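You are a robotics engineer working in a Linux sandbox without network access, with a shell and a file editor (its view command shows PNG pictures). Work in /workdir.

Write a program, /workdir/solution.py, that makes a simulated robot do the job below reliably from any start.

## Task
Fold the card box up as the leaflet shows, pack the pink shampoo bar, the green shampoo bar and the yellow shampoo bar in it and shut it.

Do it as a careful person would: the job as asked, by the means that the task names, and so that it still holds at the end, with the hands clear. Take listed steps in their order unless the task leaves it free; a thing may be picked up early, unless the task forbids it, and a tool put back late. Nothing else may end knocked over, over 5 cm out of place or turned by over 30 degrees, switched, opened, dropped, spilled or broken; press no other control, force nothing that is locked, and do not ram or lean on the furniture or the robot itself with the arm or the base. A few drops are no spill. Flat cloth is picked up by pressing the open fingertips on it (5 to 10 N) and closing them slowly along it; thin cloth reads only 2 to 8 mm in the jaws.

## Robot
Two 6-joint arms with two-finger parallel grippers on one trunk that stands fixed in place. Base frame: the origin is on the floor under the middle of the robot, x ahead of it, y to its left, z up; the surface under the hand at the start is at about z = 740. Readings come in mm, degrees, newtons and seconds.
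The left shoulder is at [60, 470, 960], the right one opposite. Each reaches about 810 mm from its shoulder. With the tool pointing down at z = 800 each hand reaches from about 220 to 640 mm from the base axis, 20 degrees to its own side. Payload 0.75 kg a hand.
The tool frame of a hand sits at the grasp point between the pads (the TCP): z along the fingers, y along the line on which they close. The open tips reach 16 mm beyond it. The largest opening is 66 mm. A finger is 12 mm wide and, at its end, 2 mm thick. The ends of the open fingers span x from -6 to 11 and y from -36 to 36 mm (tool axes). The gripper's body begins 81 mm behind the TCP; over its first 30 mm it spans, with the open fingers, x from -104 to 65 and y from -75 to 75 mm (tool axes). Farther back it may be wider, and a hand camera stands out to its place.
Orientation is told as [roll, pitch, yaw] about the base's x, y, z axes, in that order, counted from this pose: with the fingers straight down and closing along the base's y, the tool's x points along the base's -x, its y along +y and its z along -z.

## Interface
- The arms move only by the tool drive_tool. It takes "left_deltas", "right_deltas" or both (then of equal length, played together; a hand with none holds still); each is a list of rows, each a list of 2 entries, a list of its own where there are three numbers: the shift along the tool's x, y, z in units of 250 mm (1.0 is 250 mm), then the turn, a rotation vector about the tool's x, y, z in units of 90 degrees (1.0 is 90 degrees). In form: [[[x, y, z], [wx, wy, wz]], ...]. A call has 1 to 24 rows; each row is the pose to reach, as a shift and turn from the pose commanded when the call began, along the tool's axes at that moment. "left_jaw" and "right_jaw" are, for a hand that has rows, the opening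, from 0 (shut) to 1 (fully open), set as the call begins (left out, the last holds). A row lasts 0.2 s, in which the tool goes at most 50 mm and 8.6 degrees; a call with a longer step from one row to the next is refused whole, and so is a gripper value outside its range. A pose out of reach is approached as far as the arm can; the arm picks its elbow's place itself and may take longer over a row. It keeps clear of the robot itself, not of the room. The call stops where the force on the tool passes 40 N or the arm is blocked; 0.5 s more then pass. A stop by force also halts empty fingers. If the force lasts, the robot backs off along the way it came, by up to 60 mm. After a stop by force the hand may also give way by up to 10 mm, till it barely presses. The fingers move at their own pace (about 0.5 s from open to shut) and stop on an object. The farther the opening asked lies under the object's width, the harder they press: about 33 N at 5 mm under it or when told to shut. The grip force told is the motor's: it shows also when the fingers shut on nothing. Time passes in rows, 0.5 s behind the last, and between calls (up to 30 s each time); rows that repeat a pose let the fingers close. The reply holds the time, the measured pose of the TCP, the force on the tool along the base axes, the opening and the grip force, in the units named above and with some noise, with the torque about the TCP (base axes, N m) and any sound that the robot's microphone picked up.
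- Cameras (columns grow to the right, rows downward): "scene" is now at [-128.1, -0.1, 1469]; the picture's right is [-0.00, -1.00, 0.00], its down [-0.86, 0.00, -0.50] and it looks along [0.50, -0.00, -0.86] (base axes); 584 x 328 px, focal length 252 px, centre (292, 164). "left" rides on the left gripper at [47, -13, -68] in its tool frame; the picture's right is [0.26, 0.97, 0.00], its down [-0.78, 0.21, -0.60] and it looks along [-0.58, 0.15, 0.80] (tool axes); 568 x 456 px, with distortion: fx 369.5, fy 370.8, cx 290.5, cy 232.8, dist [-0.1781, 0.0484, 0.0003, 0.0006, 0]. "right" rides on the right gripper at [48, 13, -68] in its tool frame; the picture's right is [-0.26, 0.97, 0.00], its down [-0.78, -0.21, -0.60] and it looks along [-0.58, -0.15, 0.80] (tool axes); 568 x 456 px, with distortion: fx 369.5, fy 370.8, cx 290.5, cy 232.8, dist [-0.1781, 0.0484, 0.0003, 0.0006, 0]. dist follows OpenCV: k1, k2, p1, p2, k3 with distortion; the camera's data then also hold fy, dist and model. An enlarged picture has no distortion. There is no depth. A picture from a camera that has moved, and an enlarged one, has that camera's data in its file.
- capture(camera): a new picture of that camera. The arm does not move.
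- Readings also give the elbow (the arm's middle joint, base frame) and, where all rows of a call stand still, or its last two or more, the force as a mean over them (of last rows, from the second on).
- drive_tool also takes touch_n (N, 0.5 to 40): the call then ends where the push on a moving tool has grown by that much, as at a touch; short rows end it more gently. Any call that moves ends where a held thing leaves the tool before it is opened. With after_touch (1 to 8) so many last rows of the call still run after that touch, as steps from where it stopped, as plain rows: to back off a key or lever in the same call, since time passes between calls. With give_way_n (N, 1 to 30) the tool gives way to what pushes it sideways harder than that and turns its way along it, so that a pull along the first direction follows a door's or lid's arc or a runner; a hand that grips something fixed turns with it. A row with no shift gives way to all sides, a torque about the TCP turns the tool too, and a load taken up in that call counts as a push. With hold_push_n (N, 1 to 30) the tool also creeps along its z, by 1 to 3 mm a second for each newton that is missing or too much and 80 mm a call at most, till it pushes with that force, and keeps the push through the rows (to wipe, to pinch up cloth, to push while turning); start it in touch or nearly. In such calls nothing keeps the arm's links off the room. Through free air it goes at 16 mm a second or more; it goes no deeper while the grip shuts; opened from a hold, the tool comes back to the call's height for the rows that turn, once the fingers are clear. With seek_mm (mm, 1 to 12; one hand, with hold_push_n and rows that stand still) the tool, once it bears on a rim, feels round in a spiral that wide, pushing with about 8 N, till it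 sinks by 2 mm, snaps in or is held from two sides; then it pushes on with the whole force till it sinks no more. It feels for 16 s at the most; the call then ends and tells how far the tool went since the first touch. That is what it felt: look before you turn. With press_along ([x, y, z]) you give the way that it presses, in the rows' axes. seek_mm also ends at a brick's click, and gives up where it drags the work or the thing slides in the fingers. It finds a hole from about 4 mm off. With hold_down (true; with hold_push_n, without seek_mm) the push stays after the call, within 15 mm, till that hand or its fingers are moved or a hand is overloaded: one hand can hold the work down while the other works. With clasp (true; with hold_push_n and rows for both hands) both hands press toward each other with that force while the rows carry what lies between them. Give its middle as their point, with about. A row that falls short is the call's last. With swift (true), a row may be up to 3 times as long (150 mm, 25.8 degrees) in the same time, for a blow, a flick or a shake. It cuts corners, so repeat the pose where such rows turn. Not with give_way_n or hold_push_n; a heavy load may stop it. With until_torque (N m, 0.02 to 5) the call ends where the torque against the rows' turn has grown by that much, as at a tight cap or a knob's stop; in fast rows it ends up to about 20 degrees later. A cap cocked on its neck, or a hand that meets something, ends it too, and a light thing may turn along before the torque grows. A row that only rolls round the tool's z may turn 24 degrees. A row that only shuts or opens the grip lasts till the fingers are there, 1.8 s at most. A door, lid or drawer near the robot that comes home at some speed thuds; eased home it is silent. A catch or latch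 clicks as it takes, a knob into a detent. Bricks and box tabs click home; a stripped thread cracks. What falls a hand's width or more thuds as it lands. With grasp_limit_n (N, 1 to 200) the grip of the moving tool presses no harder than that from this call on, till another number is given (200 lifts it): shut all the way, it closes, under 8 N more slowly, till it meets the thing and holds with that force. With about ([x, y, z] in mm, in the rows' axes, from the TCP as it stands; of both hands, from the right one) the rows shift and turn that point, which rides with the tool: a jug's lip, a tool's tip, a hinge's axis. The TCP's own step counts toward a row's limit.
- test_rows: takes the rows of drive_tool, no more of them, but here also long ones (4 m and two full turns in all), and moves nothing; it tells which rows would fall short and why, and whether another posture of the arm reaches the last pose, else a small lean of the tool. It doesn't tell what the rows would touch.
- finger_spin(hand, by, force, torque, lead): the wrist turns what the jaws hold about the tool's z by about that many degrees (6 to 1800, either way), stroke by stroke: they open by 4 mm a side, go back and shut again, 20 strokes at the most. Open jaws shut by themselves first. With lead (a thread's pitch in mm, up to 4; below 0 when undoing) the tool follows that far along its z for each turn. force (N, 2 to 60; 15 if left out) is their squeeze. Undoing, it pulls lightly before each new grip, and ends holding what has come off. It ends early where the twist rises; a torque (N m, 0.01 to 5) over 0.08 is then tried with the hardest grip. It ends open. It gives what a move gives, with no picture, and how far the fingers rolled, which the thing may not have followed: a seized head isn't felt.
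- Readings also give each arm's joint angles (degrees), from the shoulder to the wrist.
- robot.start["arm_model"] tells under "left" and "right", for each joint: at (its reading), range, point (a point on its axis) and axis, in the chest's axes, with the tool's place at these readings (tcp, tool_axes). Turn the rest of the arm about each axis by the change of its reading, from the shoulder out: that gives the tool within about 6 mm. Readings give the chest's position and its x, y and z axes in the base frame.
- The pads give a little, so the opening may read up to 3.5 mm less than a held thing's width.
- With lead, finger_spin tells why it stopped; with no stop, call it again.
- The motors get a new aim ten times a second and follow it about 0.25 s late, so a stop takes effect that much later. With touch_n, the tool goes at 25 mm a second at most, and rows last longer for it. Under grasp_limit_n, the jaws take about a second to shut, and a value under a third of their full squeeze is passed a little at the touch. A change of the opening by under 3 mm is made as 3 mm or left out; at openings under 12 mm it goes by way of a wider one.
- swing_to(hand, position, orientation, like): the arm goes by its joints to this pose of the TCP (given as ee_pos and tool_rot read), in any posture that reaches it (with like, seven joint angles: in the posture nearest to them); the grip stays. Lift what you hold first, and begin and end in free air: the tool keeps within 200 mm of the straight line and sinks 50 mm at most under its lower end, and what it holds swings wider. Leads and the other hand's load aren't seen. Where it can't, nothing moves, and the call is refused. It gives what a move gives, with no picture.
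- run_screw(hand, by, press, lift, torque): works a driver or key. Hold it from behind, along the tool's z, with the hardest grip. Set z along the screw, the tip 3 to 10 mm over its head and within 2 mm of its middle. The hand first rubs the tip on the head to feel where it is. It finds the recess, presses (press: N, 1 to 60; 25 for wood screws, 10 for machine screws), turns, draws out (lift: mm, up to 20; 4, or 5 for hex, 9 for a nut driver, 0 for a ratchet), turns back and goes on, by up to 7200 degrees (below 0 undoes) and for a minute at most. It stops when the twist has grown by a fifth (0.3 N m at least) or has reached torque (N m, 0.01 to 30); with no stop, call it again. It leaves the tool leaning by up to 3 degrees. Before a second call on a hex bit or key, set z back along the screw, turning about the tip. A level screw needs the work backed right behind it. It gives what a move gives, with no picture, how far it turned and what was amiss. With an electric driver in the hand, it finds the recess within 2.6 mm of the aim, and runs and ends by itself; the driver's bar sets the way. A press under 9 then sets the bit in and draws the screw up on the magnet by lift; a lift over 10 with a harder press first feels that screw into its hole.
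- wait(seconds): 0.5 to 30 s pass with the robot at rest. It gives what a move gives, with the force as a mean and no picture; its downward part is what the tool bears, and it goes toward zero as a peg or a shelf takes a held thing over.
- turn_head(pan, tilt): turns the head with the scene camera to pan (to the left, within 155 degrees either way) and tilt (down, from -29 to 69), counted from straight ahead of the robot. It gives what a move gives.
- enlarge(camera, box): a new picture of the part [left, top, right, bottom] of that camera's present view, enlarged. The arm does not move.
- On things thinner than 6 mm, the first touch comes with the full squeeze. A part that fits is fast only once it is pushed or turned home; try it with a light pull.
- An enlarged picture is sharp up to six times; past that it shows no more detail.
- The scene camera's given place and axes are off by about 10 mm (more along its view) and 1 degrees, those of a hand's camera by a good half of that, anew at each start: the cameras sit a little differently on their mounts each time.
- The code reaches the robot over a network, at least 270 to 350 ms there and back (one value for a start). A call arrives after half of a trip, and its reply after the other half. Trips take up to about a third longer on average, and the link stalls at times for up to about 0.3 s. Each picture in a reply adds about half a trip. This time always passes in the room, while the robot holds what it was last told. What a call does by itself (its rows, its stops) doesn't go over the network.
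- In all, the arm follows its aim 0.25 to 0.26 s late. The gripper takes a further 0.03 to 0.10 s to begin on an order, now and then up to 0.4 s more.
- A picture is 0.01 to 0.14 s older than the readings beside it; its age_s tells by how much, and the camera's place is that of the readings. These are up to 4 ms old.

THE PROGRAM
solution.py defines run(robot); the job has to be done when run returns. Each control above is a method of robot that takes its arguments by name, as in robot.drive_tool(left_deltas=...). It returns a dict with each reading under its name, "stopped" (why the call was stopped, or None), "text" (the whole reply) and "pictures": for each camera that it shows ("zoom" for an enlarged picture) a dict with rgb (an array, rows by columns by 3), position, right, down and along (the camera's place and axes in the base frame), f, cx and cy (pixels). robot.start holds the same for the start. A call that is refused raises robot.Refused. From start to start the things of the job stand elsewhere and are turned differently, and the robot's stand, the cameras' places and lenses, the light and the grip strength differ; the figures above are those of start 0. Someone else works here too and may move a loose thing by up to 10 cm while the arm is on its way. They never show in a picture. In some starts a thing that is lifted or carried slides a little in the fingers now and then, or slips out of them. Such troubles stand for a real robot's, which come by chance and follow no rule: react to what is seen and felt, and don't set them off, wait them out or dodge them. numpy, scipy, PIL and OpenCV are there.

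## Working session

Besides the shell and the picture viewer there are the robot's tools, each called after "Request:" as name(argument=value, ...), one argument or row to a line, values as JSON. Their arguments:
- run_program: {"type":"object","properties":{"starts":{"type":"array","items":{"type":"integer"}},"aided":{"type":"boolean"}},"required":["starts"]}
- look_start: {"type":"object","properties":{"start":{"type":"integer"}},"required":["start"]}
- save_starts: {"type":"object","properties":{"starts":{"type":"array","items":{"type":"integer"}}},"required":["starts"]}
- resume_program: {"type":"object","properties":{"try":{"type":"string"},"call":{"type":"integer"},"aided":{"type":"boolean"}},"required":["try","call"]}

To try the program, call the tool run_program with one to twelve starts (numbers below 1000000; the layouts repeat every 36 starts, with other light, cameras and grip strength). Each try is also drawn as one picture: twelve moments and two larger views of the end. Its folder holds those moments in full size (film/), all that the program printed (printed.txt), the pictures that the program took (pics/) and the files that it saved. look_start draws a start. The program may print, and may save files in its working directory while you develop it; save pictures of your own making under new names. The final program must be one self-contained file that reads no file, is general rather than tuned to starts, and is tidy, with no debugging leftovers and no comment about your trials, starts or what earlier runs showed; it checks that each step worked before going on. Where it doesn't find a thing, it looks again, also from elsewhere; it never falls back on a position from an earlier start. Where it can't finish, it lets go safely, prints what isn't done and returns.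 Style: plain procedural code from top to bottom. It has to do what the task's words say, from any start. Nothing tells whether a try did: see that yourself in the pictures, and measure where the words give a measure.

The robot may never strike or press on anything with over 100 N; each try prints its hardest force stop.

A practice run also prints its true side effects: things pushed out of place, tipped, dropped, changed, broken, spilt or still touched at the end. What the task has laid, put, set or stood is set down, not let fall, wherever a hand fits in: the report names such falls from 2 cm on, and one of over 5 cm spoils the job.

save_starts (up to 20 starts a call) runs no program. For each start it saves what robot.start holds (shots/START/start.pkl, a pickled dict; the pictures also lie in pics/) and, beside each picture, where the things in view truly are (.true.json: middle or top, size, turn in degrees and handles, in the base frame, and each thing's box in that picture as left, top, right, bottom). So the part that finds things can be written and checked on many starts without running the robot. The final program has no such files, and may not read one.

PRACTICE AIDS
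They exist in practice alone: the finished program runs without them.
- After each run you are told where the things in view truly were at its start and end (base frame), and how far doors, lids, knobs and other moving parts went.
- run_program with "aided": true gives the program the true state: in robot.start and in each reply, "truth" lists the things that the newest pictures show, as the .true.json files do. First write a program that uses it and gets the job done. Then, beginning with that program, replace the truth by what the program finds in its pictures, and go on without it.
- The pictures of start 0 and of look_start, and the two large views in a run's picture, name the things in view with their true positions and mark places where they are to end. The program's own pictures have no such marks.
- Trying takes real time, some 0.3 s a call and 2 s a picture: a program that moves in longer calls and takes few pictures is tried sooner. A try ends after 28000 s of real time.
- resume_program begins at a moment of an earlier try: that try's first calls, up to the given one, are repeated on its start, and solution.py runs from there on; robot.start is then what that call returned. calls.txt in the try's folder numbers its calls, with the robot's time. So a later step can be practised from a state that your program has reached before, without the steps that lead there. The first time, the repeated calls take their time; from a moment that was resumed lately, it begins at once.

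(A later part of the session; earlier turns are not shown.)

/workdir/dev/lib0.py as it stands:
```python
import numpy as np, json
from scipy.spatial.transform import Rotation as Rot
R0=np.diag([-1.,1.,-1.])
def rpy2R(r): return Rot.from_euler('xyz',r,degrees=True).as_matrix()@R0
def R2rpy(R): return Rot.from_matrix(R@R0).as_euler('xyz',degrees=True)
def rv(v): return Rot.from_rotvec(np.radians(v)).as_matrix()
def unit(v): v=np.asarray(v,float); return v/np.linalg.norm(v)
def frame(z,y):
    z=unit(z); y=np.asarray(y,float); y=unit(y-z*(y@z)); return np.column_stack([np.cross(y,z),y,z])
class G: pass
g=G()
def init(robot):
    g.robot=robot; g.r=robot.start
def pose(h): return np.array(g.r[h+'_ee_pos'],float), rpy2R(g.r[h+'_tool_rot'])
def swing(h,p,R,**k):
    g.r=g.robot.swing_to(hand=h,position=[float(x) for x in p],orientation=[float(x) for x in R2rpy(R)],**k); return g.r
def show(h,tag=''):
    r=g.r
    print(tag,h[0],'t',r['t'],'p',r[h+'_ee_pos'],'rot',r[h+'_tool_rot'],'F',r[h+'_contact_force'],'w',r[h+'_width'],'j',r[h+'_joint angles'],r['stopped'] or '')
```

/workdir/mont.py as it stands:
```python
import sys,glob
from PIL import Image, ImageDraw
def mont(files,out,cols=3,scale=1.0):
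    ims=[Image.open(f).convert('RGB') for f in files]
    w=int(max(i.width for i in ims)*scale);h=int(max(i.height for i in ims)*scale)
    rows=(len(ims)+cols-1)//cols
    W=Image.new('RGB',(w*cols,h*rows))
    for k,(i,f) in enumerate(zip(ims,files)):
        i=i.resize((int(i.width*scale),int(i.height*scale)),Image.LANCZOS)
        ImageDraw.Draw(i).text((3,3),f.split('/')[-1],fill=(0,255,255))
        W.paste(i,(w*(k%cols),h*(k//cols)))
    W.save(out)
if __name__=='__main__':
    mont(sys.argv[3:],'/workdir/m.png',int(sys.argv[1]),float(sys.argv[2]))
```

View /workdir/m.png

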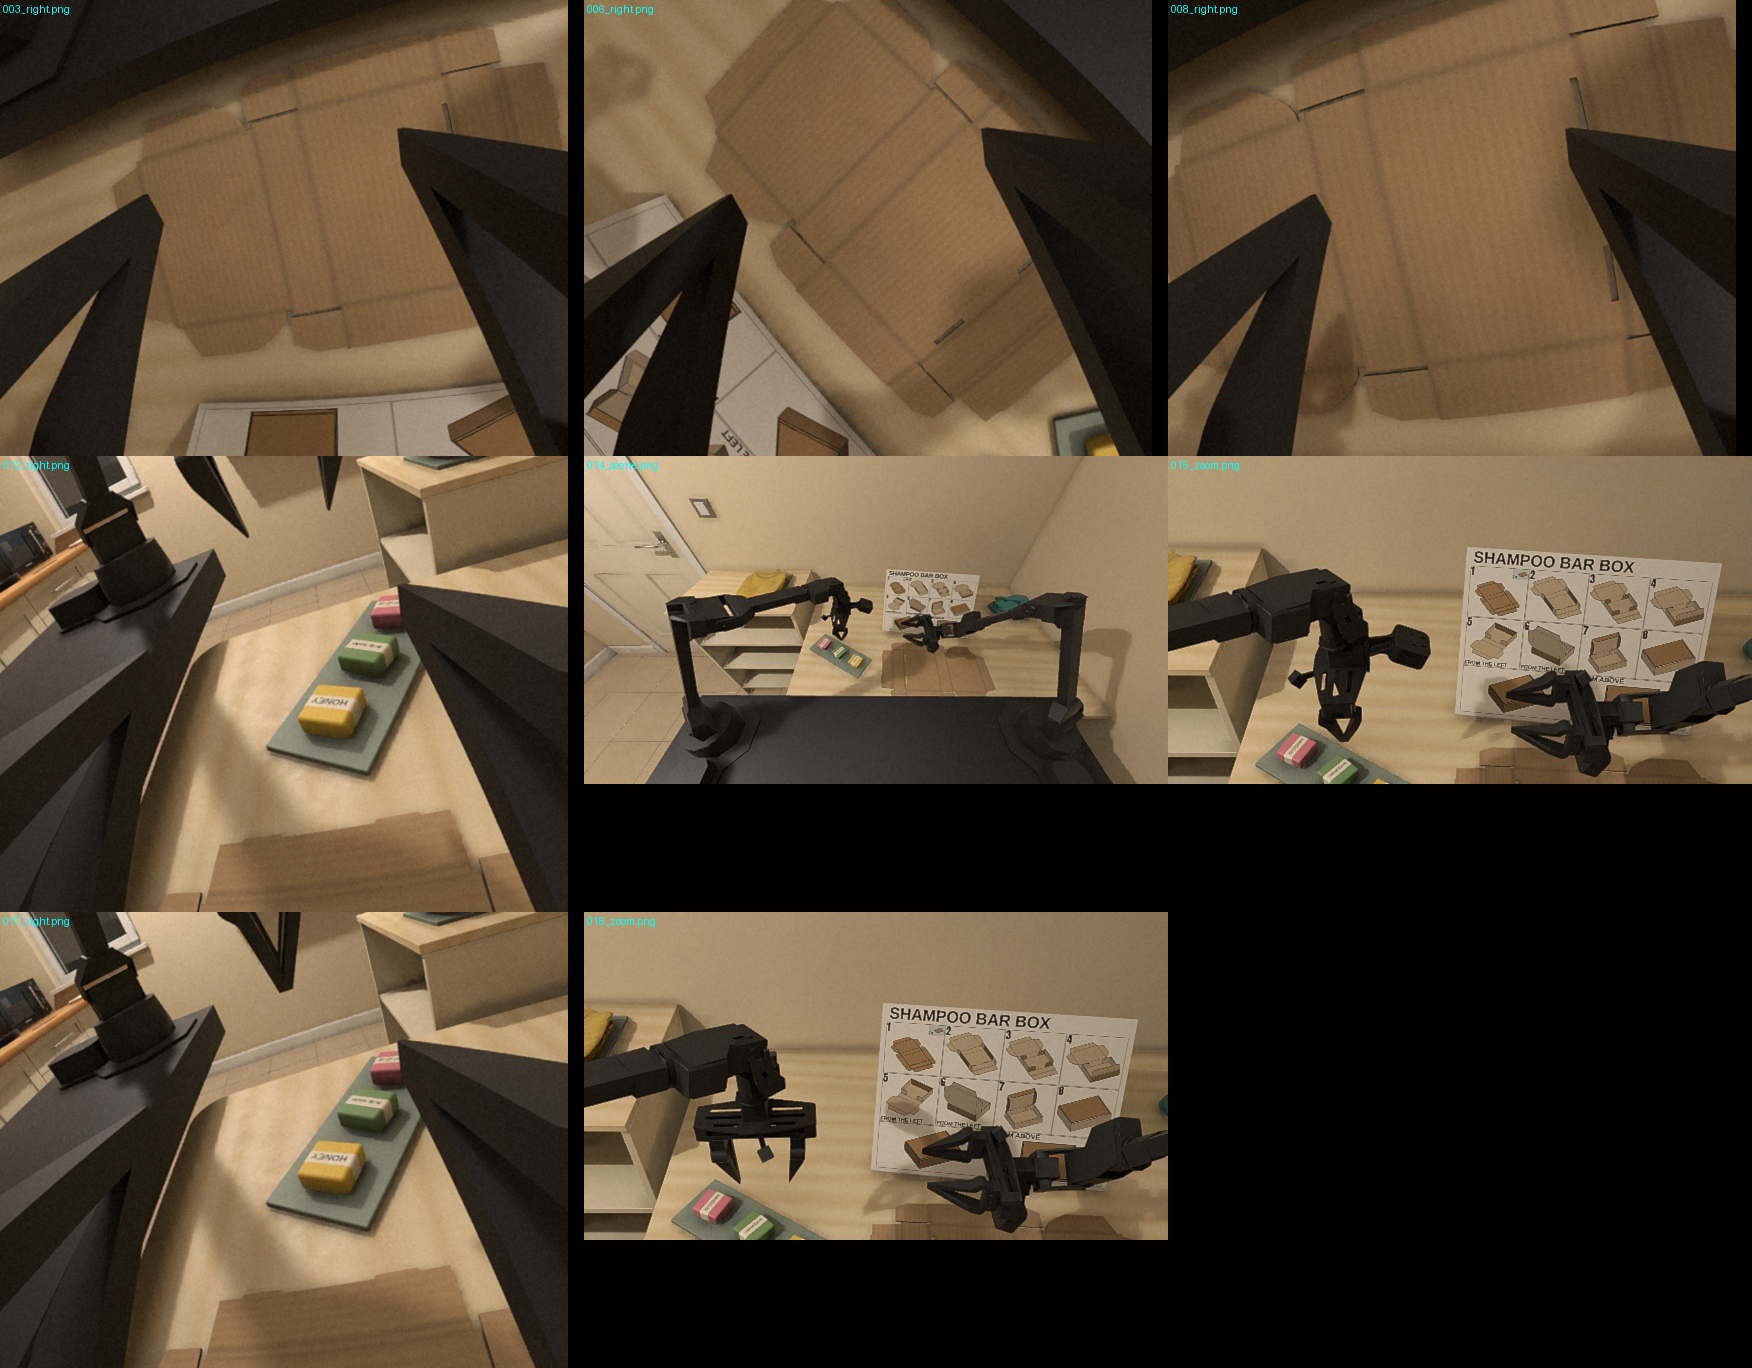

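```bash
cd /workdir && cat >> dev/lib0.py <<'E'
import warnings; warnings.simplefilter('ignore')
CAMP={'left':np.array([47.,-13,-68]),'right':np.array([48.,13,-68])}
def _camR(s):
    M=np.array([[s*0.26,0.97,0],[-0.78,s*0.21,-0.60],[-0.58,s*0.15,0.80]]).T
    u,_,v=np.linalg.svd(M); return u@v
CAMR={'left':_camR(1),'right':_camR(-1)}
def tool_for_cam(h,c,along,down):
    along=unit(along); down=np.asarray(down,float); down=unit(down-along*(down@along))
    C=np.column_stack([np.cross(down,along),down,along]); R=C@CAMR[h].T
    return np.asarray(c,float)-R@CAMP[h],R
def jaw(h,w):
    g.r=g.robot.drive_tool(**{h+'_deltas':[[[0,0,0],[0,0,0]]]*3,h+'_jaw':float(w)/66}); return g.r
E
cat > dev/e2.py <<'E'
def run(robot):
    init(robot)
    swing('left',[380,100,980],frame([0,0,-1],[1,0,0])); show('left')
    p,R=tool_for_cam('right',[380,-230,1020],[0,1,0],[0,0,1])
    swing('right',p,R); show('right')
    robot.enlarge(camera='right',box=[170,130,410,330])
    jaw('left',0)
    robot.enlarge(camera='right',box=[170,130,410,330])
    robot.enlarge(camera='right',box=[250,150,330,220])
    swing('left',[380,100,980],frame([0,0,-1],[0,1,0])); show('left')
    robot.enlarge(camera='right',box=[170,130,410,330])
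    robot.enlarge(camera='right',box=[250,150,330,220])
    swing('left',[380,300,980],frame([0,0,-1],[0,1,0])); show('left')
    p,R=tool_for_cam('right',[330,-240,1150],[0,0,-1],[1,0,0])
    swing('right',p,R); show('right')
    robot.capture(camera='right')
    jaw('right',0)
    robot.capture(camera='right')
    jaw('right',66)
    for c in [[330,-120,1000],[330,-330,1000],[420,-120,1000],[420,-330,1000]]:
        p,R=tool_for_cam('right',c,[0,0,-1],[1,0,0])
        swing('right',p,R); show('right')
        robot.capture(camera='right')
E
cat dev/lib0.py dev/e2.py > solution.py
```

```text
(no output)
```

Request:
run_program(
  starts=[1],
  aided=true,
)

```text
start 1: the program ran to its end; ended at 31 s after 23 calls; force stops 0; side effects: none; picture: runs/006_start1/film.png
truly, at the start (base frame, mm): card box middle [337.0, -182.0, 741.0], turned 177.0 degrees; shampoo bar middle [459.0, 251.0, 759.0], turned 154.0 degrees; card box inside top [337.0, -184.0, 743.0], turned 177.0 degrees; shampoo bar middle [411.0, 175.0, 759.0], turned 140.0 degrees; shampoo bar middle [363.0, 98.0, 759.0], turned 151.0 degrees; card box left side middle [456.0, -188.0, 741.0], turned to 0.0 degrees (shut 90.0, open 0.0); card box back wall middle [333.0, -276.0, 741.0], turned to -0.0 degrees (shut 90.0, open 0.0); card box left back ear middle [452.0, -281.0, 741.0], turned to 0.0 degrees (shut 90.0, open 0.0); drying board middle [411.0, 175.0, 744.0], turned 148.0 degrees; box leaflet middle [628.0, -239.0, 873.0], turned -97.0 degrees; card box front wall middle [341.0, -88.0, 741.0], turned to -0.0 degrees (shut 90.0, open 0.0); card box left front ear middle [460.0, -91.0, 741.0], turned to -0.0 degrees (shut 90.0, open 0.0); card box lid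 middle [329.0, -365.0, 741.0], turned to 0.0 degrees (shut 90.0, open 0.0); card box left lid wing middle [437.0, -373.0, 741.0], turned to 0.0 degrees (shut 90.0, open 0.0); card box wall top middle [343.0, -62.0, 741.0], turned to -0.0 degrees (shut 90.0, open 0.0); card box right side middle [218.0, -177.0, 741.0], turned to 0.0 degrees (shut 90.0, open 0.0)
truly, at the end (base frame, mm): card box middle [337.0, -182.0, 741.0], turned 177.0 degrees; shampoo bar middle [459.0, 251.0, 759.0], turned 154.0 degrees; card box inside top [337.0, -184.0, 743.0], turned 177.0 degrees; shampoo bar middle [411.0, 175.0, 759.0], turned 140.0 degrees; shampoo bar middle [363.0, 98.0, 759.0], turned 151.0 degrees; card box left lid wing middle [437.0, -373.0, 741.0], turned to 0.0 degrees (shut 90.0, open 0.0); card box left back ear middle [452.0, -281.0, 741.0], turned to 0.0 degrees (shut 90.0, open 0.0); card box lid middle [329.0, -365.0, 741.0], turned to 0.0 degrees (shut 90.0, open 0.0); card box back wall middle [333.0, -276.0, 741.0], turned to -0.0 degrees (shut 90.0, open 0.0); card box left side middle [456.0, -188.0, 741.0], turned to 0.0 degrees (shut 90.0, open 0.0); card box lid flap middle [325.0, -450.0, 741.0], turned to 0.0 degrees (shut 90.0, open 0.0); box leaflet middle [628.0, -239.0, 873.0], turned -97.0 degrees; card box right lid wing middle [220.0, -363.0, 741.0], turned to 0.0 degrees (shut 90.0, open 0.0); drying board middle [411.0, 175.0, 744.0], turned 148.0 degrees; card box right back ear middle [214.0, -270.0, 741.0], turned to 0.0 degrees (shut 90.0, open 0.0); card box left front ear middle [460.0, -91.0, 741.0], turned to -0.0 degrees (shut 90.0, open 0.0)
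truly, parts that move: card box left side turns from 90 (shut) to 0 (open) degrees: 0 at the start, 0 to 0 on the way, 0 at the end; card box back wall turns from 90 (shut) to 0 (open) degrees: -0 at the start, -0 to -0 on the way, -0 at the end; card box left back ear turns from 90 (shut) to 0 (open) degrees: 0 at the start, 0 to 0 on the way, 0 at the end; card box front wall turns from 90 (shut) to 0 (open) degrees: -0 at the start, -0 to -0 on the way, -0 at the end; card box left front ear turns from 90 (shut) to 0 (open) degrees: -0 at the start, -0 to -0 on the way, -0 at the end; card box lid turns from 90 (shut) to 0 (open) degrees: 0 at the start, 0 to 0 on the way, 0 at the end; card box left lid wing turns from 90 (shut) to 0 (open) degrees: 0 at the start, 0 to 0 on the way, 0 at the end; card box wall top turns from 90 (shut) to 0 (open) degrees: -0 at the start, -0 to -0 on the way, -0 at the end
 l t 2.0 p [380.1, 105.1, 970.6] rot [-0.8, 1.1, -89.2] F [-6.6, 8.0, -2.2] w 66.0 j [48.8, 27.6, 0.0, 67.8, -0.1, 86.1, -40.4] 
 r t 4.9 p [379.0, -144.7, 1006.4] rot [-16.0, -50.2, 112.0] F [7.5, 3.2, -0.1] w 66.0 j [27.5, 6.0, 0.0, 108.2, 59.3, 55.4, -108.3] 
 l t 10.6 p [379.8, 102.8, 970.9] rot [1.0, 0.8, -0.3] F [-0.2, 1.3, 0.0] w 0.0 j [48.9, 27.9, 0.0, 67.3, 0.0, 86.2, 48.6] 
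 l t 13.4 p [378.9, 299.4, 971.0] rot [0.8, 1.3, -0.2] F [6.3, -4.8, 0.6] w 0.0 j [28.3, 3.8, 0.0, 102.6, -0.1, 75.2, 28.0] 
 r t 16.1 p [329.7, -242.5, 1059.7] rot [10.6, 36.3, 18.0] F [-7.7, -5.0, -3.2] w 66.0 j [30.3, 18.9, 0.0, 72.4, 20.7, 120.8, 21.2] 
 r t 22.3 p [325.9, -124.5, 908.9] rot [10.0, 36.4, 18.5] F [-8.0, -6.7, 0.4] w 65.9 j [42.0, 39.1, 0.0, 68.0, 23.7, 102.3, 25.8] 
 r t 24.5 p [328.4, -329.5, 907.4] rot [10.5, 36.9, 18.1] F [7.4, 3.2, -0.8] w 65.9 j [20.0, 20.5, 0.0, 100.8, 11.7, 95.3, 2.6] 
 r t 27.6 p [420.8, -122.1, 905.7] rot [10.6, 36.0, 17.5] F [-13.2, -9.0, -2.2] w 65.9 j [35.8, 63.5, 0.0, 21.9, 25.3, 123.6, 30.4] 
 r t 30.3 p [417.5, -329.0, 902.9] rot [10.8, 37.1, 18.3] F [10.9, 3.2, -0.9] w 65.9 j [16.5, 35.7, 0.0, 75.8, 10.1, 105.8, 1.3]
```

```bash
cd /workdir && python3 mont.py 4 0.85 $(ls runs/006_start1/pics/*.png | grep -v /000); cat runs/006_start1/pics/*zoom.json | head -c 700
```

```text
{"position": [380.1, -228.5, 1008.7], "right": [-0.9996, -0.0078, 0.0254], "down": [0.0252, 0.025, 0.9994], "along": [-0.0084, 0.9996, -0.0247], "f": 812.4, "cx": 285.4, "cy": 233.1, "age_s": 0.04}{"position": [379.9, -228.7, 1008.7], "right": [-0.9996, -0.0073, 0.0256], "down": [0.0254, 0.025, 0.9994], "along": [-0.0079, 0.9996, -0.0247], "f": 812.4, "cx": 285.4, "cy": 233.1, "age_s": 0.026}{"position": [379.9, -228.8, 1008.7], "right": [-0.9996, -0.0072, 0.0257], "down": [0.0254, 0.025, 0.9994], "along": [-0.0078, 0.9996, -0.0247], "f": 2368.8, "cx": 287.0, "cy": 534.9, "age_s": 0.046}{"position": [379.8, -229.0, 1008.7], "right": [-0.9996, -0.0067, 0.0257], "down": [0.0255, 0.0249, 0.9994
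```

View /workdir/m.png

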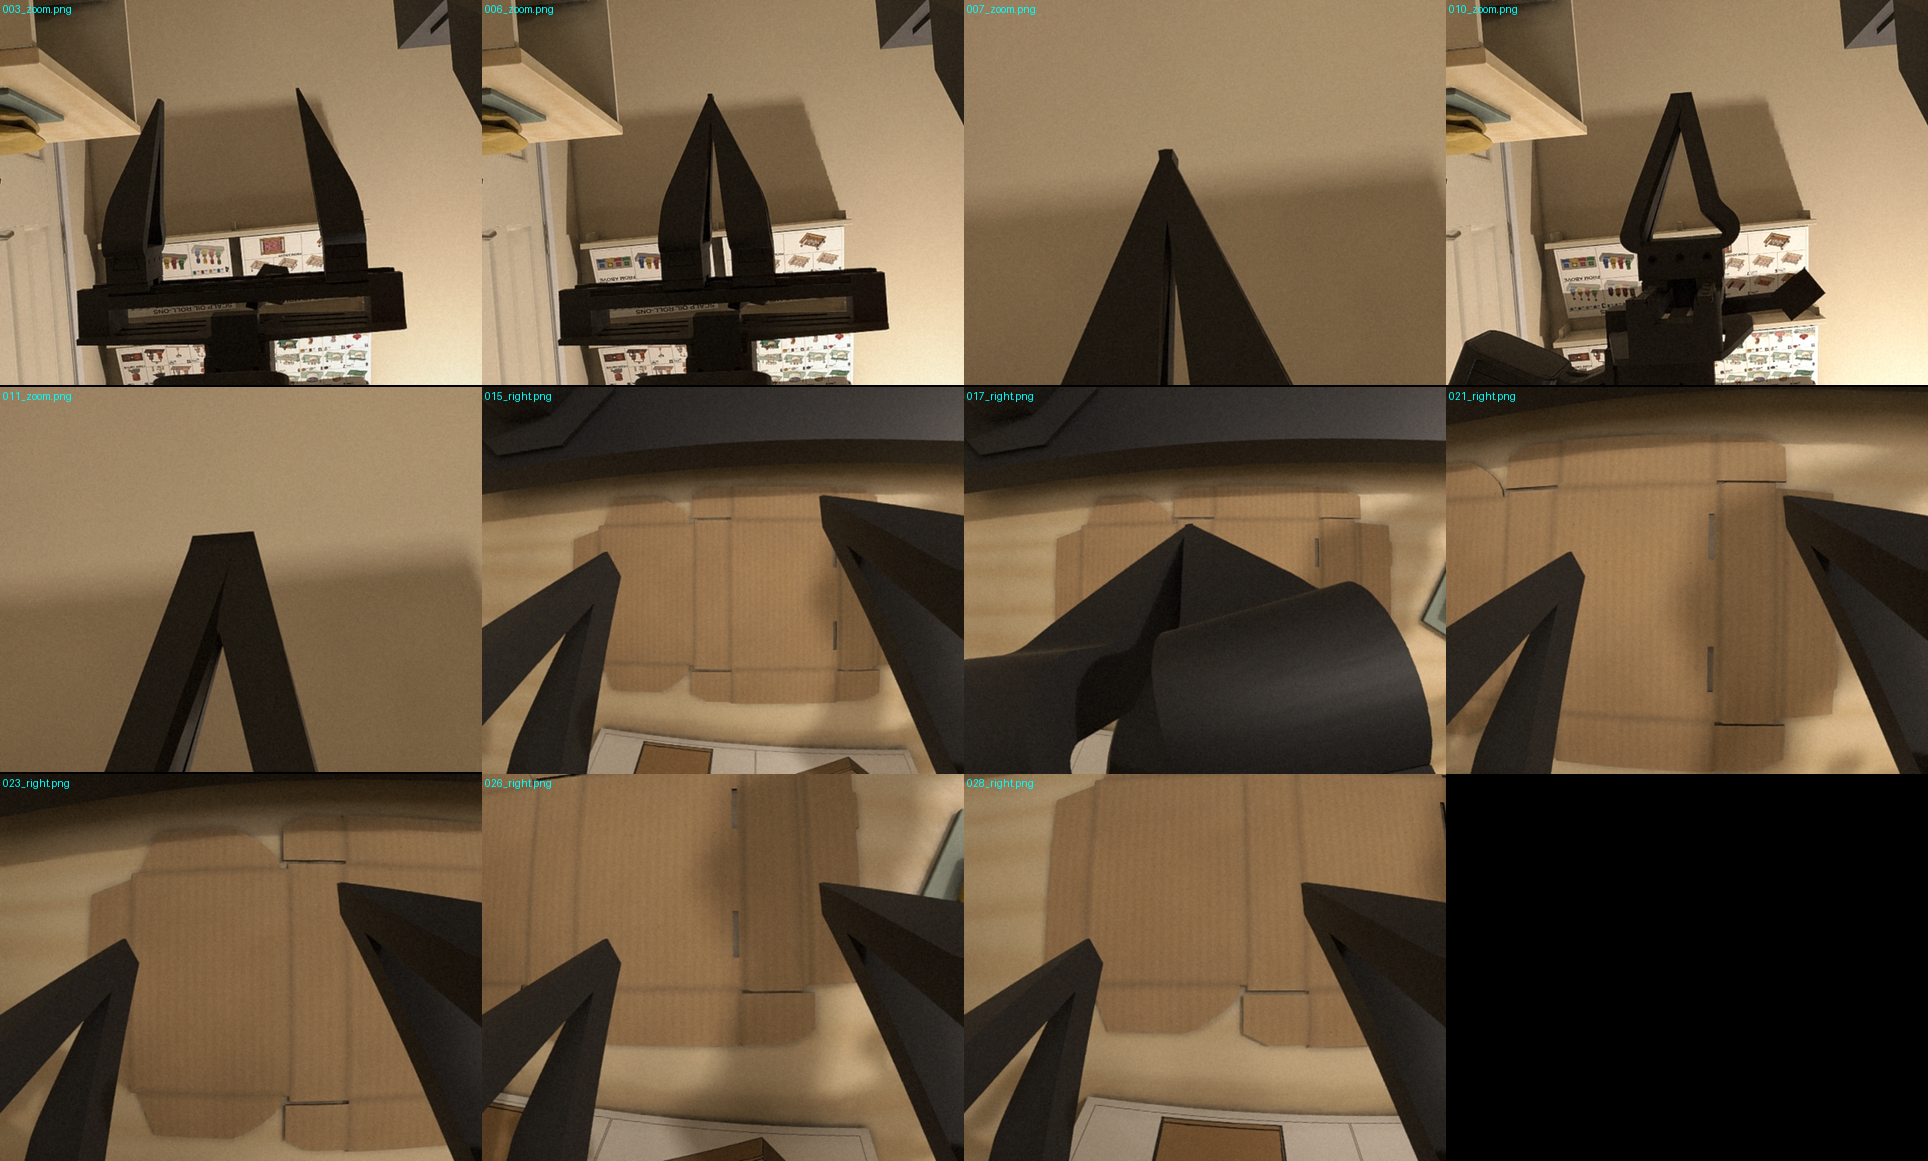

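```bash
cd /workdir && cat > dev/vis.py <<'E'
import json,numpy as np,cv2
from PIL import Image
def load(f):
    p=json.load(open(f.replace('.png','.json'))); p={k:(np.array(v) if isinstance(v,list) else v) for k,v in p.items()}
    p['rgb']=np.array(Image.open(f).convert('RGB')); return p
def proj(p,X):
    d=np.asarray(X,float)-p['position']; z=d@p['along']; x=d@p['right']/z; y=d@p['down']/z
    if 'dist' in p:
        k1,k2,p1,p2,k3=p['dist']; r2=x*x+y*y; s=1+k1*r2+k2*r2*r2+k3*r2**3
        x,y=x*s+2*p1*x*y+p2*(r2+2*x*x),y*s+p1*(r2+2*y*y)+2*p2*x*y
    return np.stack([p['f']*x+p['cx'],p.get('fy',p['f'])*y+p['cy']],-1)
def rect(p,c,yaw,z=743,s=2,ur=(-170,170),vr=(-200,320)):
    v,u=np.meshgrid(np.arange(vr[0],vr[1],1/s),np.arange(ur[0],ur[1],1/s))
    a=np.radians(yaw); X=np.stack([c[0]+u*np.cos(a)-v*np.sin(a),c[1]+u*np.sin(a)+v*np.cos(a),0*u+z],-1)
    q=proj(p,X).astype(np.float32)
    return cv2.remap(p['rgb'],q[...,0],q[...,1],cv2.INTER_CUBIC)
E
cat > t.py <<'E'
import sys; sys.path.insert(0,'dev')
from vis import *
ims=[]
for f in ['006_start1/pics/021_right','006_start1/pics/023_right','006_start1/pics/028_right','004_start1/pics/011_zoom']:
    p=load('runs/'+f+'.png'); im=rect(p,[337,-182],177.1,s=1.8)
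    P=lambda u,v:(int((v+200)*1.8),int((u+170)*1.8))
    for u in(-96.5,96.5):
        for v in (-71.5,71.5,116.6,249.6,-116.6): cv2.circle(im,P(u,v),2,(0,255,255),-1)
    ims.append(im)
Image.fromarray(np.vstack([np.hstack(ims[:2]),np.hstack(ims[2:])])).save('m.png')
E
python3 t.py
```

```text
(no output)
```

View /workdir/m.png

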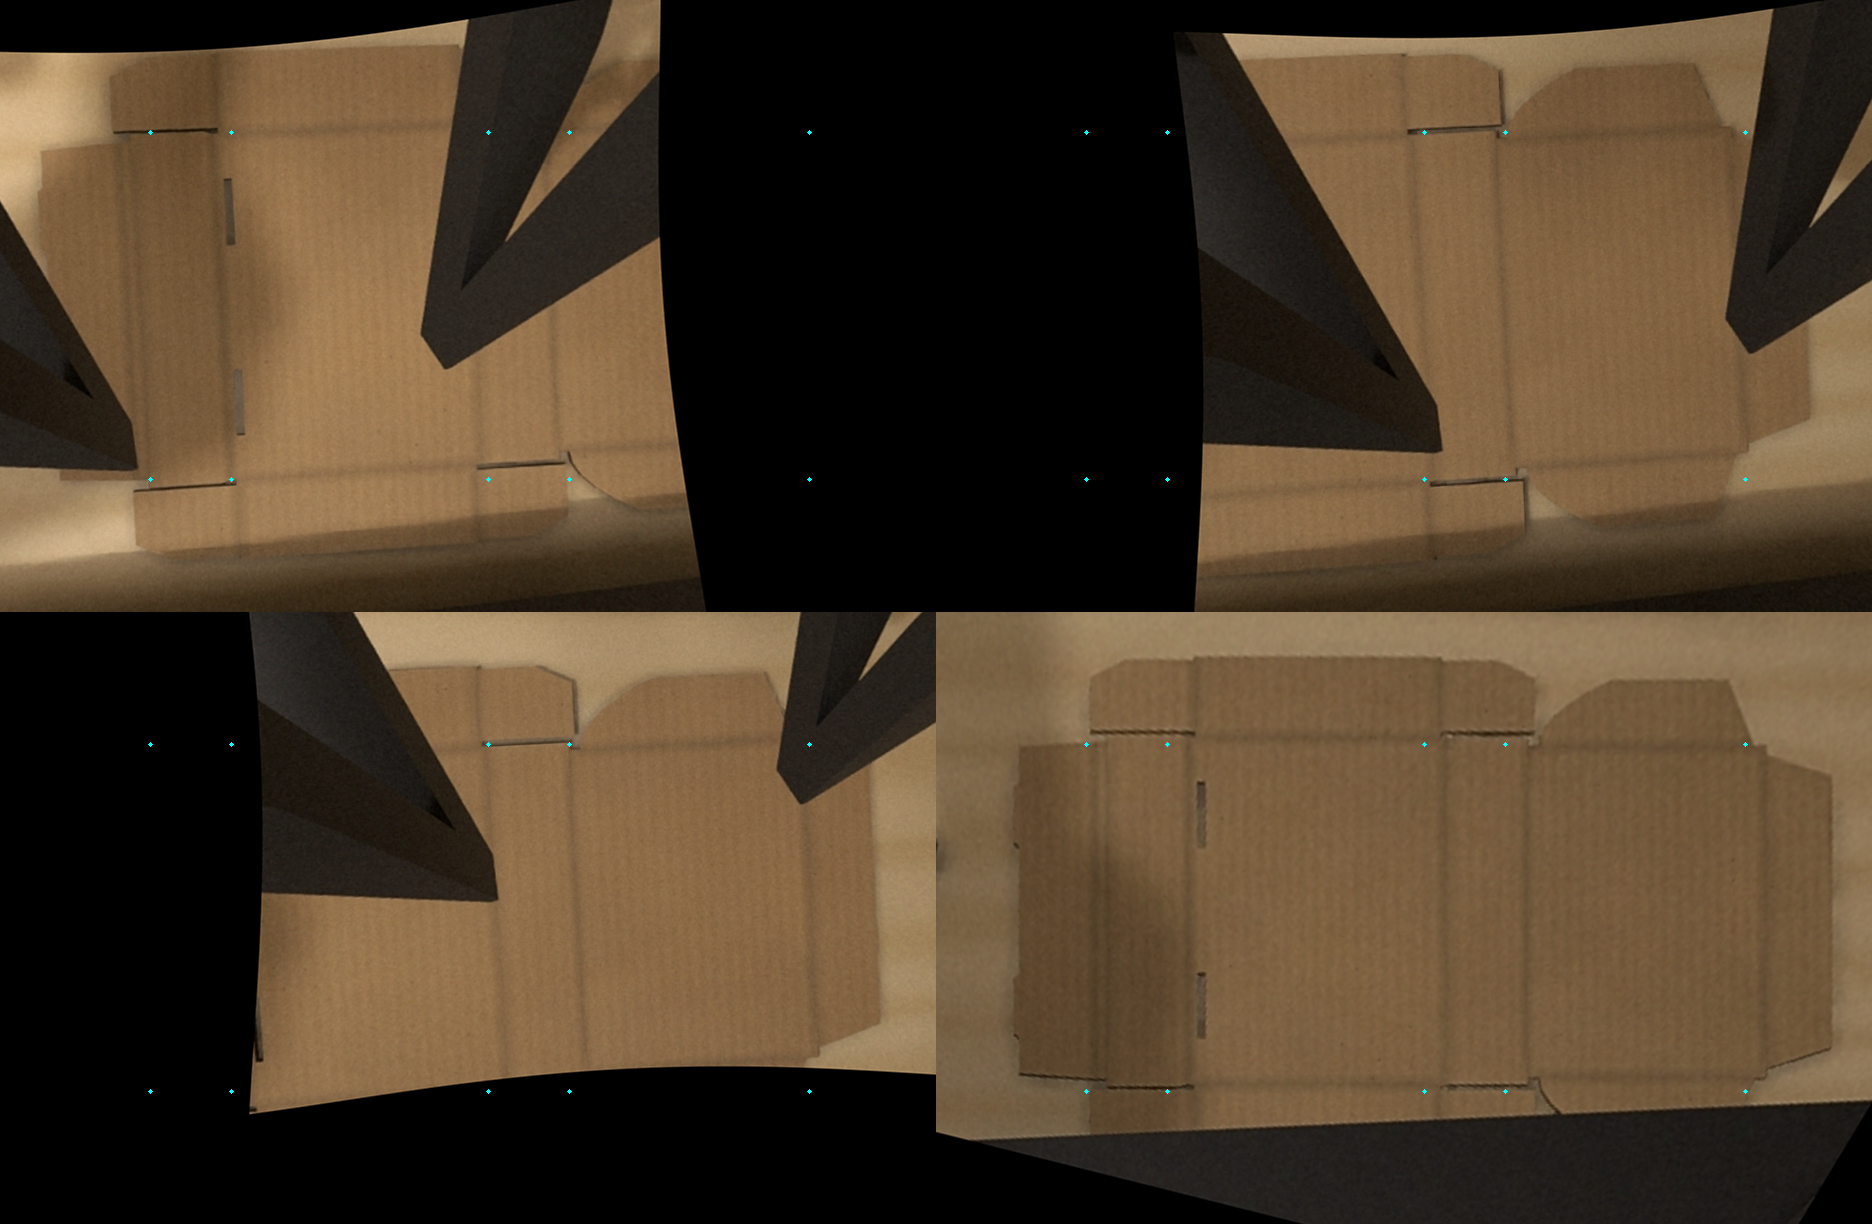

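```bash
cd /workdir
cat > dev/lib1.py <<'E'
import numpy as np, json, warnings
from scipy.spatial.transform import Rotation as Rot
warnings.simplefilter('ignore')
R0=np.diag([-1.,1.,-1.])
A=lambda *v: np.array(v,float)
def rpy2R(r): return Rot.from_euler('xyz',r,degrees=True).as_matrix()@R0
def R2rpy(R): return Rot.from_matrix(R@R0).as_euler('xyz',degrees=True)
def rv(v): return Rot.from_rotvec(np.radians(v)).as_matrix()
def logR(R): return np.degrees(Rot.from_matrix(R).as_rotvec())
def unit(v): v=np.asarray(v,float); return v/np.linalg.norm(v)
def frame(z,y):
    z=unit(z); y=np.asarray(y,float); y=unit(y-z*(y@z)); return np.column_stack([np.cross(y,z),y,z])
class G: pass
g=G()
def init(robot):
    g.robot=robot; g.r=robot.start; g.C={h:pose(h) for h in ('left','right')}; g.T={}; g.log=[]
    upd(g.r)
def upd(r):
    g.r=r
    for t in r.get('truth') or []: g.T[t['name'].replace('card box ','')]=t
    return r
def pose(h): return np.array(g.r[h+'_ee_pos'],float), rpy2R(g.r[h+'_tool_rot'])
def swing(h,p,R,**k):
    upd(g.robot.swing_to(hand=h,position=[float(x) for x in p],orientation=[float(x) for x in R2rpy(R)],**k)); g.C[h]=(np.array(p,float),R); return g.r
def show(h,tag=''):
    r=g.r; p,R=pose(h)
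    print(tag,h[0],'t',r['t'],'p',r[h+'_ee_pos'],'e',(p-g.C[h][0]).round(1),logR(R@g.C[h][1].T).round(1),'F',r[h+'_contact_force'],'w',r[h+'_width'],r['stopped'] or '')
def interp(a,b,step,astep):
    w=logR(b[1]@a[1].T); n=int(np.ceil(max(np.linalg.norm(b[0]-a[0])/step,np.linalg.norm(w)/astep,1e-6)))
    return [(a[0]+(b[0]-a[0])*k/n,rv(w*k/n)@a[1]) for k in range(1,n+1)]
def path(P,step=30,astep=8,jaw={},hold=0,**kw):
    rows={}
    for h,W in P.items():
        c=g.C[h]; rows[h]=[]
        for w in W:
            w=(np.array(w[0],float),w[1]); rows[h]+=interp(c,w,step,astep); c=w
    n=max(len(r) for r in rows.values())+hold
    for h in rows: rows[h]+=[rows[h][-1]]*(n-len(rows[h]))
    for i in range(0,n,24):
        a={}
        for h in rows:
            p,R=g.C[h]
            a[h+'_deltas']=[[(R.T@(q-p)/250).tolist(),(logR(R.T@Q)/90).tolist()] for q,Q in rows[h][i:i+24]]
            if h in jaw: a[h+'_jaw']=float(np.clip(jaw[h]/66,0,1))
        upd(g.robot.drive_tool(**a,**kw))
        for h in rows: g.C[h]=rows[h][i:i+24][-1]
        if g.r['stopped']:
            print('STOP',g.r['stopped'])
            for h in rows: g.C[h]=pose(h)
            break
    return g.r
def go(h,p,R=None,jaw=None,**kw):
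    return path({h:[(p,g.C[h][1] if R is None else R)]},jaw={} if jaw is None else {h:jaw},**kw)
def grip(h,w,n=3,**kw): return path({h:[g.C[h]]},jaw={h:w},hold=n-1,**kw)
def cap(c): return upd(g.robot.capture(camera=c))
def zoom(X,half=260):
    p=g.scene; d=np.array(X,float)-p['position']; z=d@p['along']; u=p['f']*(d@p['right'])/z+p['cx']; v=p['f']*(d@p['down'])/z+p['cy']; w=p['f']*half/z
    return upd(g.robot.enlarge(camera='scene',box=[int(u-w),int(v-w*.56),int(u+w),int(v+w*.56)]))
def head(pan,tilt):
    upd(g.robot.turn_head(pan=pan,tilt=tilt)); g.scene=cap('scene')['pictures']['scene']
def ang(tag=''):
    T={t['name'].replace('card box ',''):t for t in g.r.get('truth') or []}
    b=T.get('card box',{})
    print(tag,'box',b.get('centre'),b.get('yaw'),b.get('tilt'),{n:t['now'] for n,t in T.items() if abs(t.get('now',0))>0.4})
def B(u,v,z):
    b=g.T['card box']; return A(b['centre'][0],b['centre'][1],740+z)+rv([0,0,b['yaw']])@A(u,v,0)
def D(u,v,z): return rv([0,0,g.T['card box']['yaw']])@A(u,v,z)
E
cat > dev/e3.py <<'E'
def run(robot):
    init(robot)
    head(-10,52)
    h='right'
    swing('left',[380,300,980],R0)
    swing(h,[330,-560,800],R0); show(h)
    print(g.r['pictures'].keys())
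    go(h,[330,-560,775],jaw=0); show(h); print(g.r['pictures'].keys())
    for z in list(range(772,738,-3))+list(range(742,780,4)):
        go(h,[330,-560,z]); show(h,z)
    go(h,[330,-560,790]); show(h)
    r=robot.drive_tool(right_deltas=[[[0,0,k*5/250],[0,0,0]] for k in range(1,12)],touch_n=3); upd(r); print(r['text'])
    r=robot.drive_tool(right_deltas=[[[0,0,-30/250],[0,0,0]]]); upd(r); show(h)
    go(h,g.C[h][0]+A(0,0,40))
    # scoop lid flap
    t=np.radians(50)
    R=frame(D(0,-np.sin(t),-np.cos(t)),D(0,np.cos(t),-np.sin(t))*-1)
    print(R)
    tip=A(2,-34,16)
    swing(h,B(0,310,60)-R@tip,R); grip(h,66); show(h)
    for z in (20,10,5,0,-5):
        go(h,B(0,310,z)-R@tip); show(h,z)
    for v in (295,285,275,265,255):
        go(h,B(0,v,-5)-R@tip if v==295 else g.C[h][0]+D(0,-10,0),step=5); show(h,v); cap(h); ang()
E
cat dev/lib1.py dev/e3.py > solution.py
```

```text
(no output)
```

Request:
run_program(
  starts=[1],
  aided=true,
)

```text
start 1: the program ran to its end; ended at 57 s after 48 calls; force stops 6, the hardest at 60 N; side effects: bar box flap is still touched; picture: runs/007_start1/film.png
truly, at the start (base frame, mm): card box middle [337.0, -182.0, 741.0], turned 177.0 degrees; shampoo bar middle [459.0, 251.0, 759.0], turned 154.0 degrees; card box inside top [337.0, -184.0, 743.0], turned 177.0 degrees; shampoo bar middle [411.0, 175.0, 759.0], turned 140.0 degrees; shampoo bar middle [363.0, 98.0, 759.0], turned 151.0 degrees; card box left side middle [456.0, -188.0, 741.0], turned to 0.0 degrees (shut 90.0, open 0.0); card box back wall middle [333.0, -276.0, 741.0], turned to -0.0 degrees (shut 90.0, open 0.0); card box left back ear middle [452.0, -281.0, 741.0], turned to 0.0 degrees (shut 90.0, open 0.0); drying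 board middle [411.0, 175.0, 744.0], turned 148.0 degrees; box leaflet middle [628.0, -239.0, 873.0], turned -97.0 degrees; card box front wall middle [341.0, -88.0, 741.0], turned to -0.0 degrees (shut 90.0, open 0.0); card box left front ear middle [460.0, -91.0, 741.0], turned to -0.0 degrees (shut 90.0, open 0.0); card box lid middle [329.0, -365.0, 741.0], turned to 0.0 degrees (shut 90.0, open 0.0); card box left lid wing middle [437.0, -373.0, 741.0], turned to 0.0 degrees (shut 90.0, open 0.0); card box wall top middle [343.0, -62.0, 741.0], turned to -0.0 degrees (shut 90.0, open 0.0); card box right side middle [218.0, -177.0, 741.0], turned to 0.0 degrees (shut 90.0, open 0.0)
truly, at the end (base frame, mm): card box middle [339.0, -144.0, 742.0], turned 177.0 degrees; shampoo bar middle [459.0, 251.0, 759.0], turned 154.0 degrees; card box inside top [339.0, -145.0, 743.0], turned 177.0 degrees; shampoo bar middle [411.0, 175.0, 759.0], turned 140.0 degrees; shampoo bar middle [363.0, 98.0, 759.0], turned 151.0 degrees; card box lid flap middle [325.0, -411.0, 742.0], turned to -0.0 degrees (shut 90.0, open 0.0); card box lid middle [330.0, -327.0, 742.0], turned to 0.0 degrees (shut 90.0, open 0.0); card box left lid wing middle [438.0, -335.0, 742.0], turned to 0.0 degrees (shut 90.0, open 0.0); card box right lid wing middle [221.0, -324.0, 742.0], turned to 0.0 degrees (shut 90.0, open 0.0); card box back wall middle [334.0, -238.0, 741.0], turned to 0.0 degrees (shut 90.0, open 0.0); card box left back ear middle [453.0, -243.0, 742.0], turned to 0.0 degrees (shut 90.0, open 0.0); card box right back ear middle [216.0, -231.0, 742.0], turned to 0.0 degrees (shut 90.0, open 0.0); drying board middle [411.0, 175.0, 744.0], turned 148.0 degrees; card box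 left side middle [458.0, -150.0, 742.0], turned to 0.0 degrees (shut 90.0, open 0.0); card box right side middle [220.0, -137.0, 742.0], turned to 0.0 degrees (shut 90.0, open 0.0); box leaflet middle [628.0, -239.0, 873.0], turned -97.0 degrees
truly, parts that move: card box left side turns from 90 (shut) to 0 (open) degrees: 0 at the start, 0 to 0 on the way, 0 at the end; card box back wall turns from 90 (shut) to 0 (open) degrees: -0 at the start, -0 to -0 on the way, 0 at the end; card box left back ear turns from 90 (shut) to 0 (open) degrees: 0 at the start, 0 to 0 on the way, 0 at the end; card box front wall turns from 90 (shut) to 0 (open) degrees: -0 at the start, -0 to -0 on the way, -0 at the end; card box left front ear turns from 90 (shut) to 0 (open) degrees: -0 at the start, -0 to -0 on the way, -0 at the end; card box lid turns from 90 (shut) to 0 (open) degrees: 0 at the start, 0 to 0 on the way, 0 at the end; card box left lid wing turns from 90 (shut) to 0 (open) degrees: 0 at the start, 0 to 0 on the way, 0 at the end; card box wall top turns from 90 (shut) to 0 (open) degrees: -0 at the start, -0 to -0 on the way, -0 at the end
_ee_pos: [377.4, 299.4, 970.9]
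left_tool_rot: [0.6, 1.4, 0.2]
left_contact_force: [-0.1, 0.2, -0.4]
left_wrist_torque: [0.02, -0.04, 0.02]
left_width: 66.0
left_finger_force: 0.0
left_joint angles: [28.2, 3.6, 0.0, 102.9, 0.2, 75.1, 28.3]
left_elbow: [129.0, 432.9, 1256.1]
right_ee_pos: [326.2, -558.0, 782.5]
right_tool_rot: [0.7, 0.8, 0.7]
right_contact_force: [0.8, -0.5, -3.8]
right_wrist_torque: [-0.05, -0.09, 0.04]
right_width: 0.0
right_finger_force: 0.0
right_joint angles: [-18.6, 13.4, 0.0, 135.2, 0.8, 32.5, -20.0]
right_elbow: [181.1, -511.0, 1238.0]
right joints allow a turn about the tool's z of: [190.0, -150.0]
chest position: [-0.1, 0.0, 960.0]
chest axes: [[1.0, 0.0, 0.0], [0.0, 1.0, 0.0], [0.0, 0.0, 1.0]]
head pan, tilt: [-9.9, 51.9]
stops so far: 6, the hardest at 60 N
stopped in row 3 (right hand): the force on the tool changed by as much as was asked; the commanded pose now lies on the row's line, as far along as the tool got
 r t 35.7 p [323.1, -556.5, 810.5] e [-6.9  3.5 20.5] [0.4 1.  0.1] F [-0.8, 1.2, -4.9] w 0.0 
[[-9.98629535e-01  3.36409042e-02  4.00916685e-02]
 [ 5.23359562e-02  6.41906692e-01  7.64994606e-01]
 [-3.46944695e-18  7.66044443e-01 -6.42787610e-01]]
 r t 40.7 p [319.8, -479.0, 833.9] e [-3.5  3.1 -2.4] [0.1 0.7 0.1] F [-1.8, 0.5, 1.8] w 66.0 
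20 r t 42.0 p [317.9, -478.1, 795.8] e [-5.4  4.  -0.5] [0.4 1.1 0.3] F [-3.5, 2.6, 3.9] w 66.0 
10 r t 43.1 p [318.7, -479.4, 784.6] e [-4.6  2.7 -1.7] [0.3 1.1 0.4] F [-3.9, 3.2, 4.0] w 66.0 
5 r t 44.2 p [318.4, -479.5, 779.8] e [-4.9  2.6 -1.5] [0.3 1.1 0.5] F [-2.3, 3.2, 4.2] w 66.0 
0 r t 45.3 p [319.0, -479.3, 775.2] e [-4.3  2.8 -1.1] [0.3 1.  0.2] F [-2.9, 3.1, 3.8] w 66.0 
-5 r t 46.4 p [319.6, -480.3, 773.3] e [-3.7  1.8  2. ] [0.5 0.9 0.1] F [-5.6, 1.3, 14.6] w 64.8 
295 r t 48.1 p [320.8, -479.0, 773.2] e [ -3.3 -11.9   1.9] [ 0.1  0.7 -1.5] F [-5.4, -14.9, 16.7] w 65.0 
 box [337.0, -182.0, 741.0] 177.0 0 {}
285 r t 50.2 p [326.6, -472.7, 773.6] e [  2.  -15.6   2.3] [-0.3 -0.1 -2.3] F [-2.7, -14.3, 15.7] w 65.3 
 box [337.0, -182.0, 741.0] 177.0 0 {}
275 r t 52.2 p [330.0, -463.6, 773.1] e [  4.9 -16.5   1.8] [-0.4 -0.5 -2.7] F [1.7, -6.1, 10.3] w 65.0 
 box [338.0, -165.0, 742.0] 177.0 0 {}
265 r t 54.2 p [327.3, -437.9, 773.2] e [ 1.7 -0.7  1.9] [ 0.7  0.3 -0.4] F [2.7, -2.7, 10.2] w 64.7 
 box [339.0, -155.0, 742.0] 177.0 0 {}
255 r t 56.3 p [327.5, -426.8, 773.1] e [1.3 0.4 1.8] [ 0.9  0.3 -0.4] F [4.1, -1.8, 10.0] w 64.5 
 box [339.0, -144.0, 742.0] 177.0 0 {}
```

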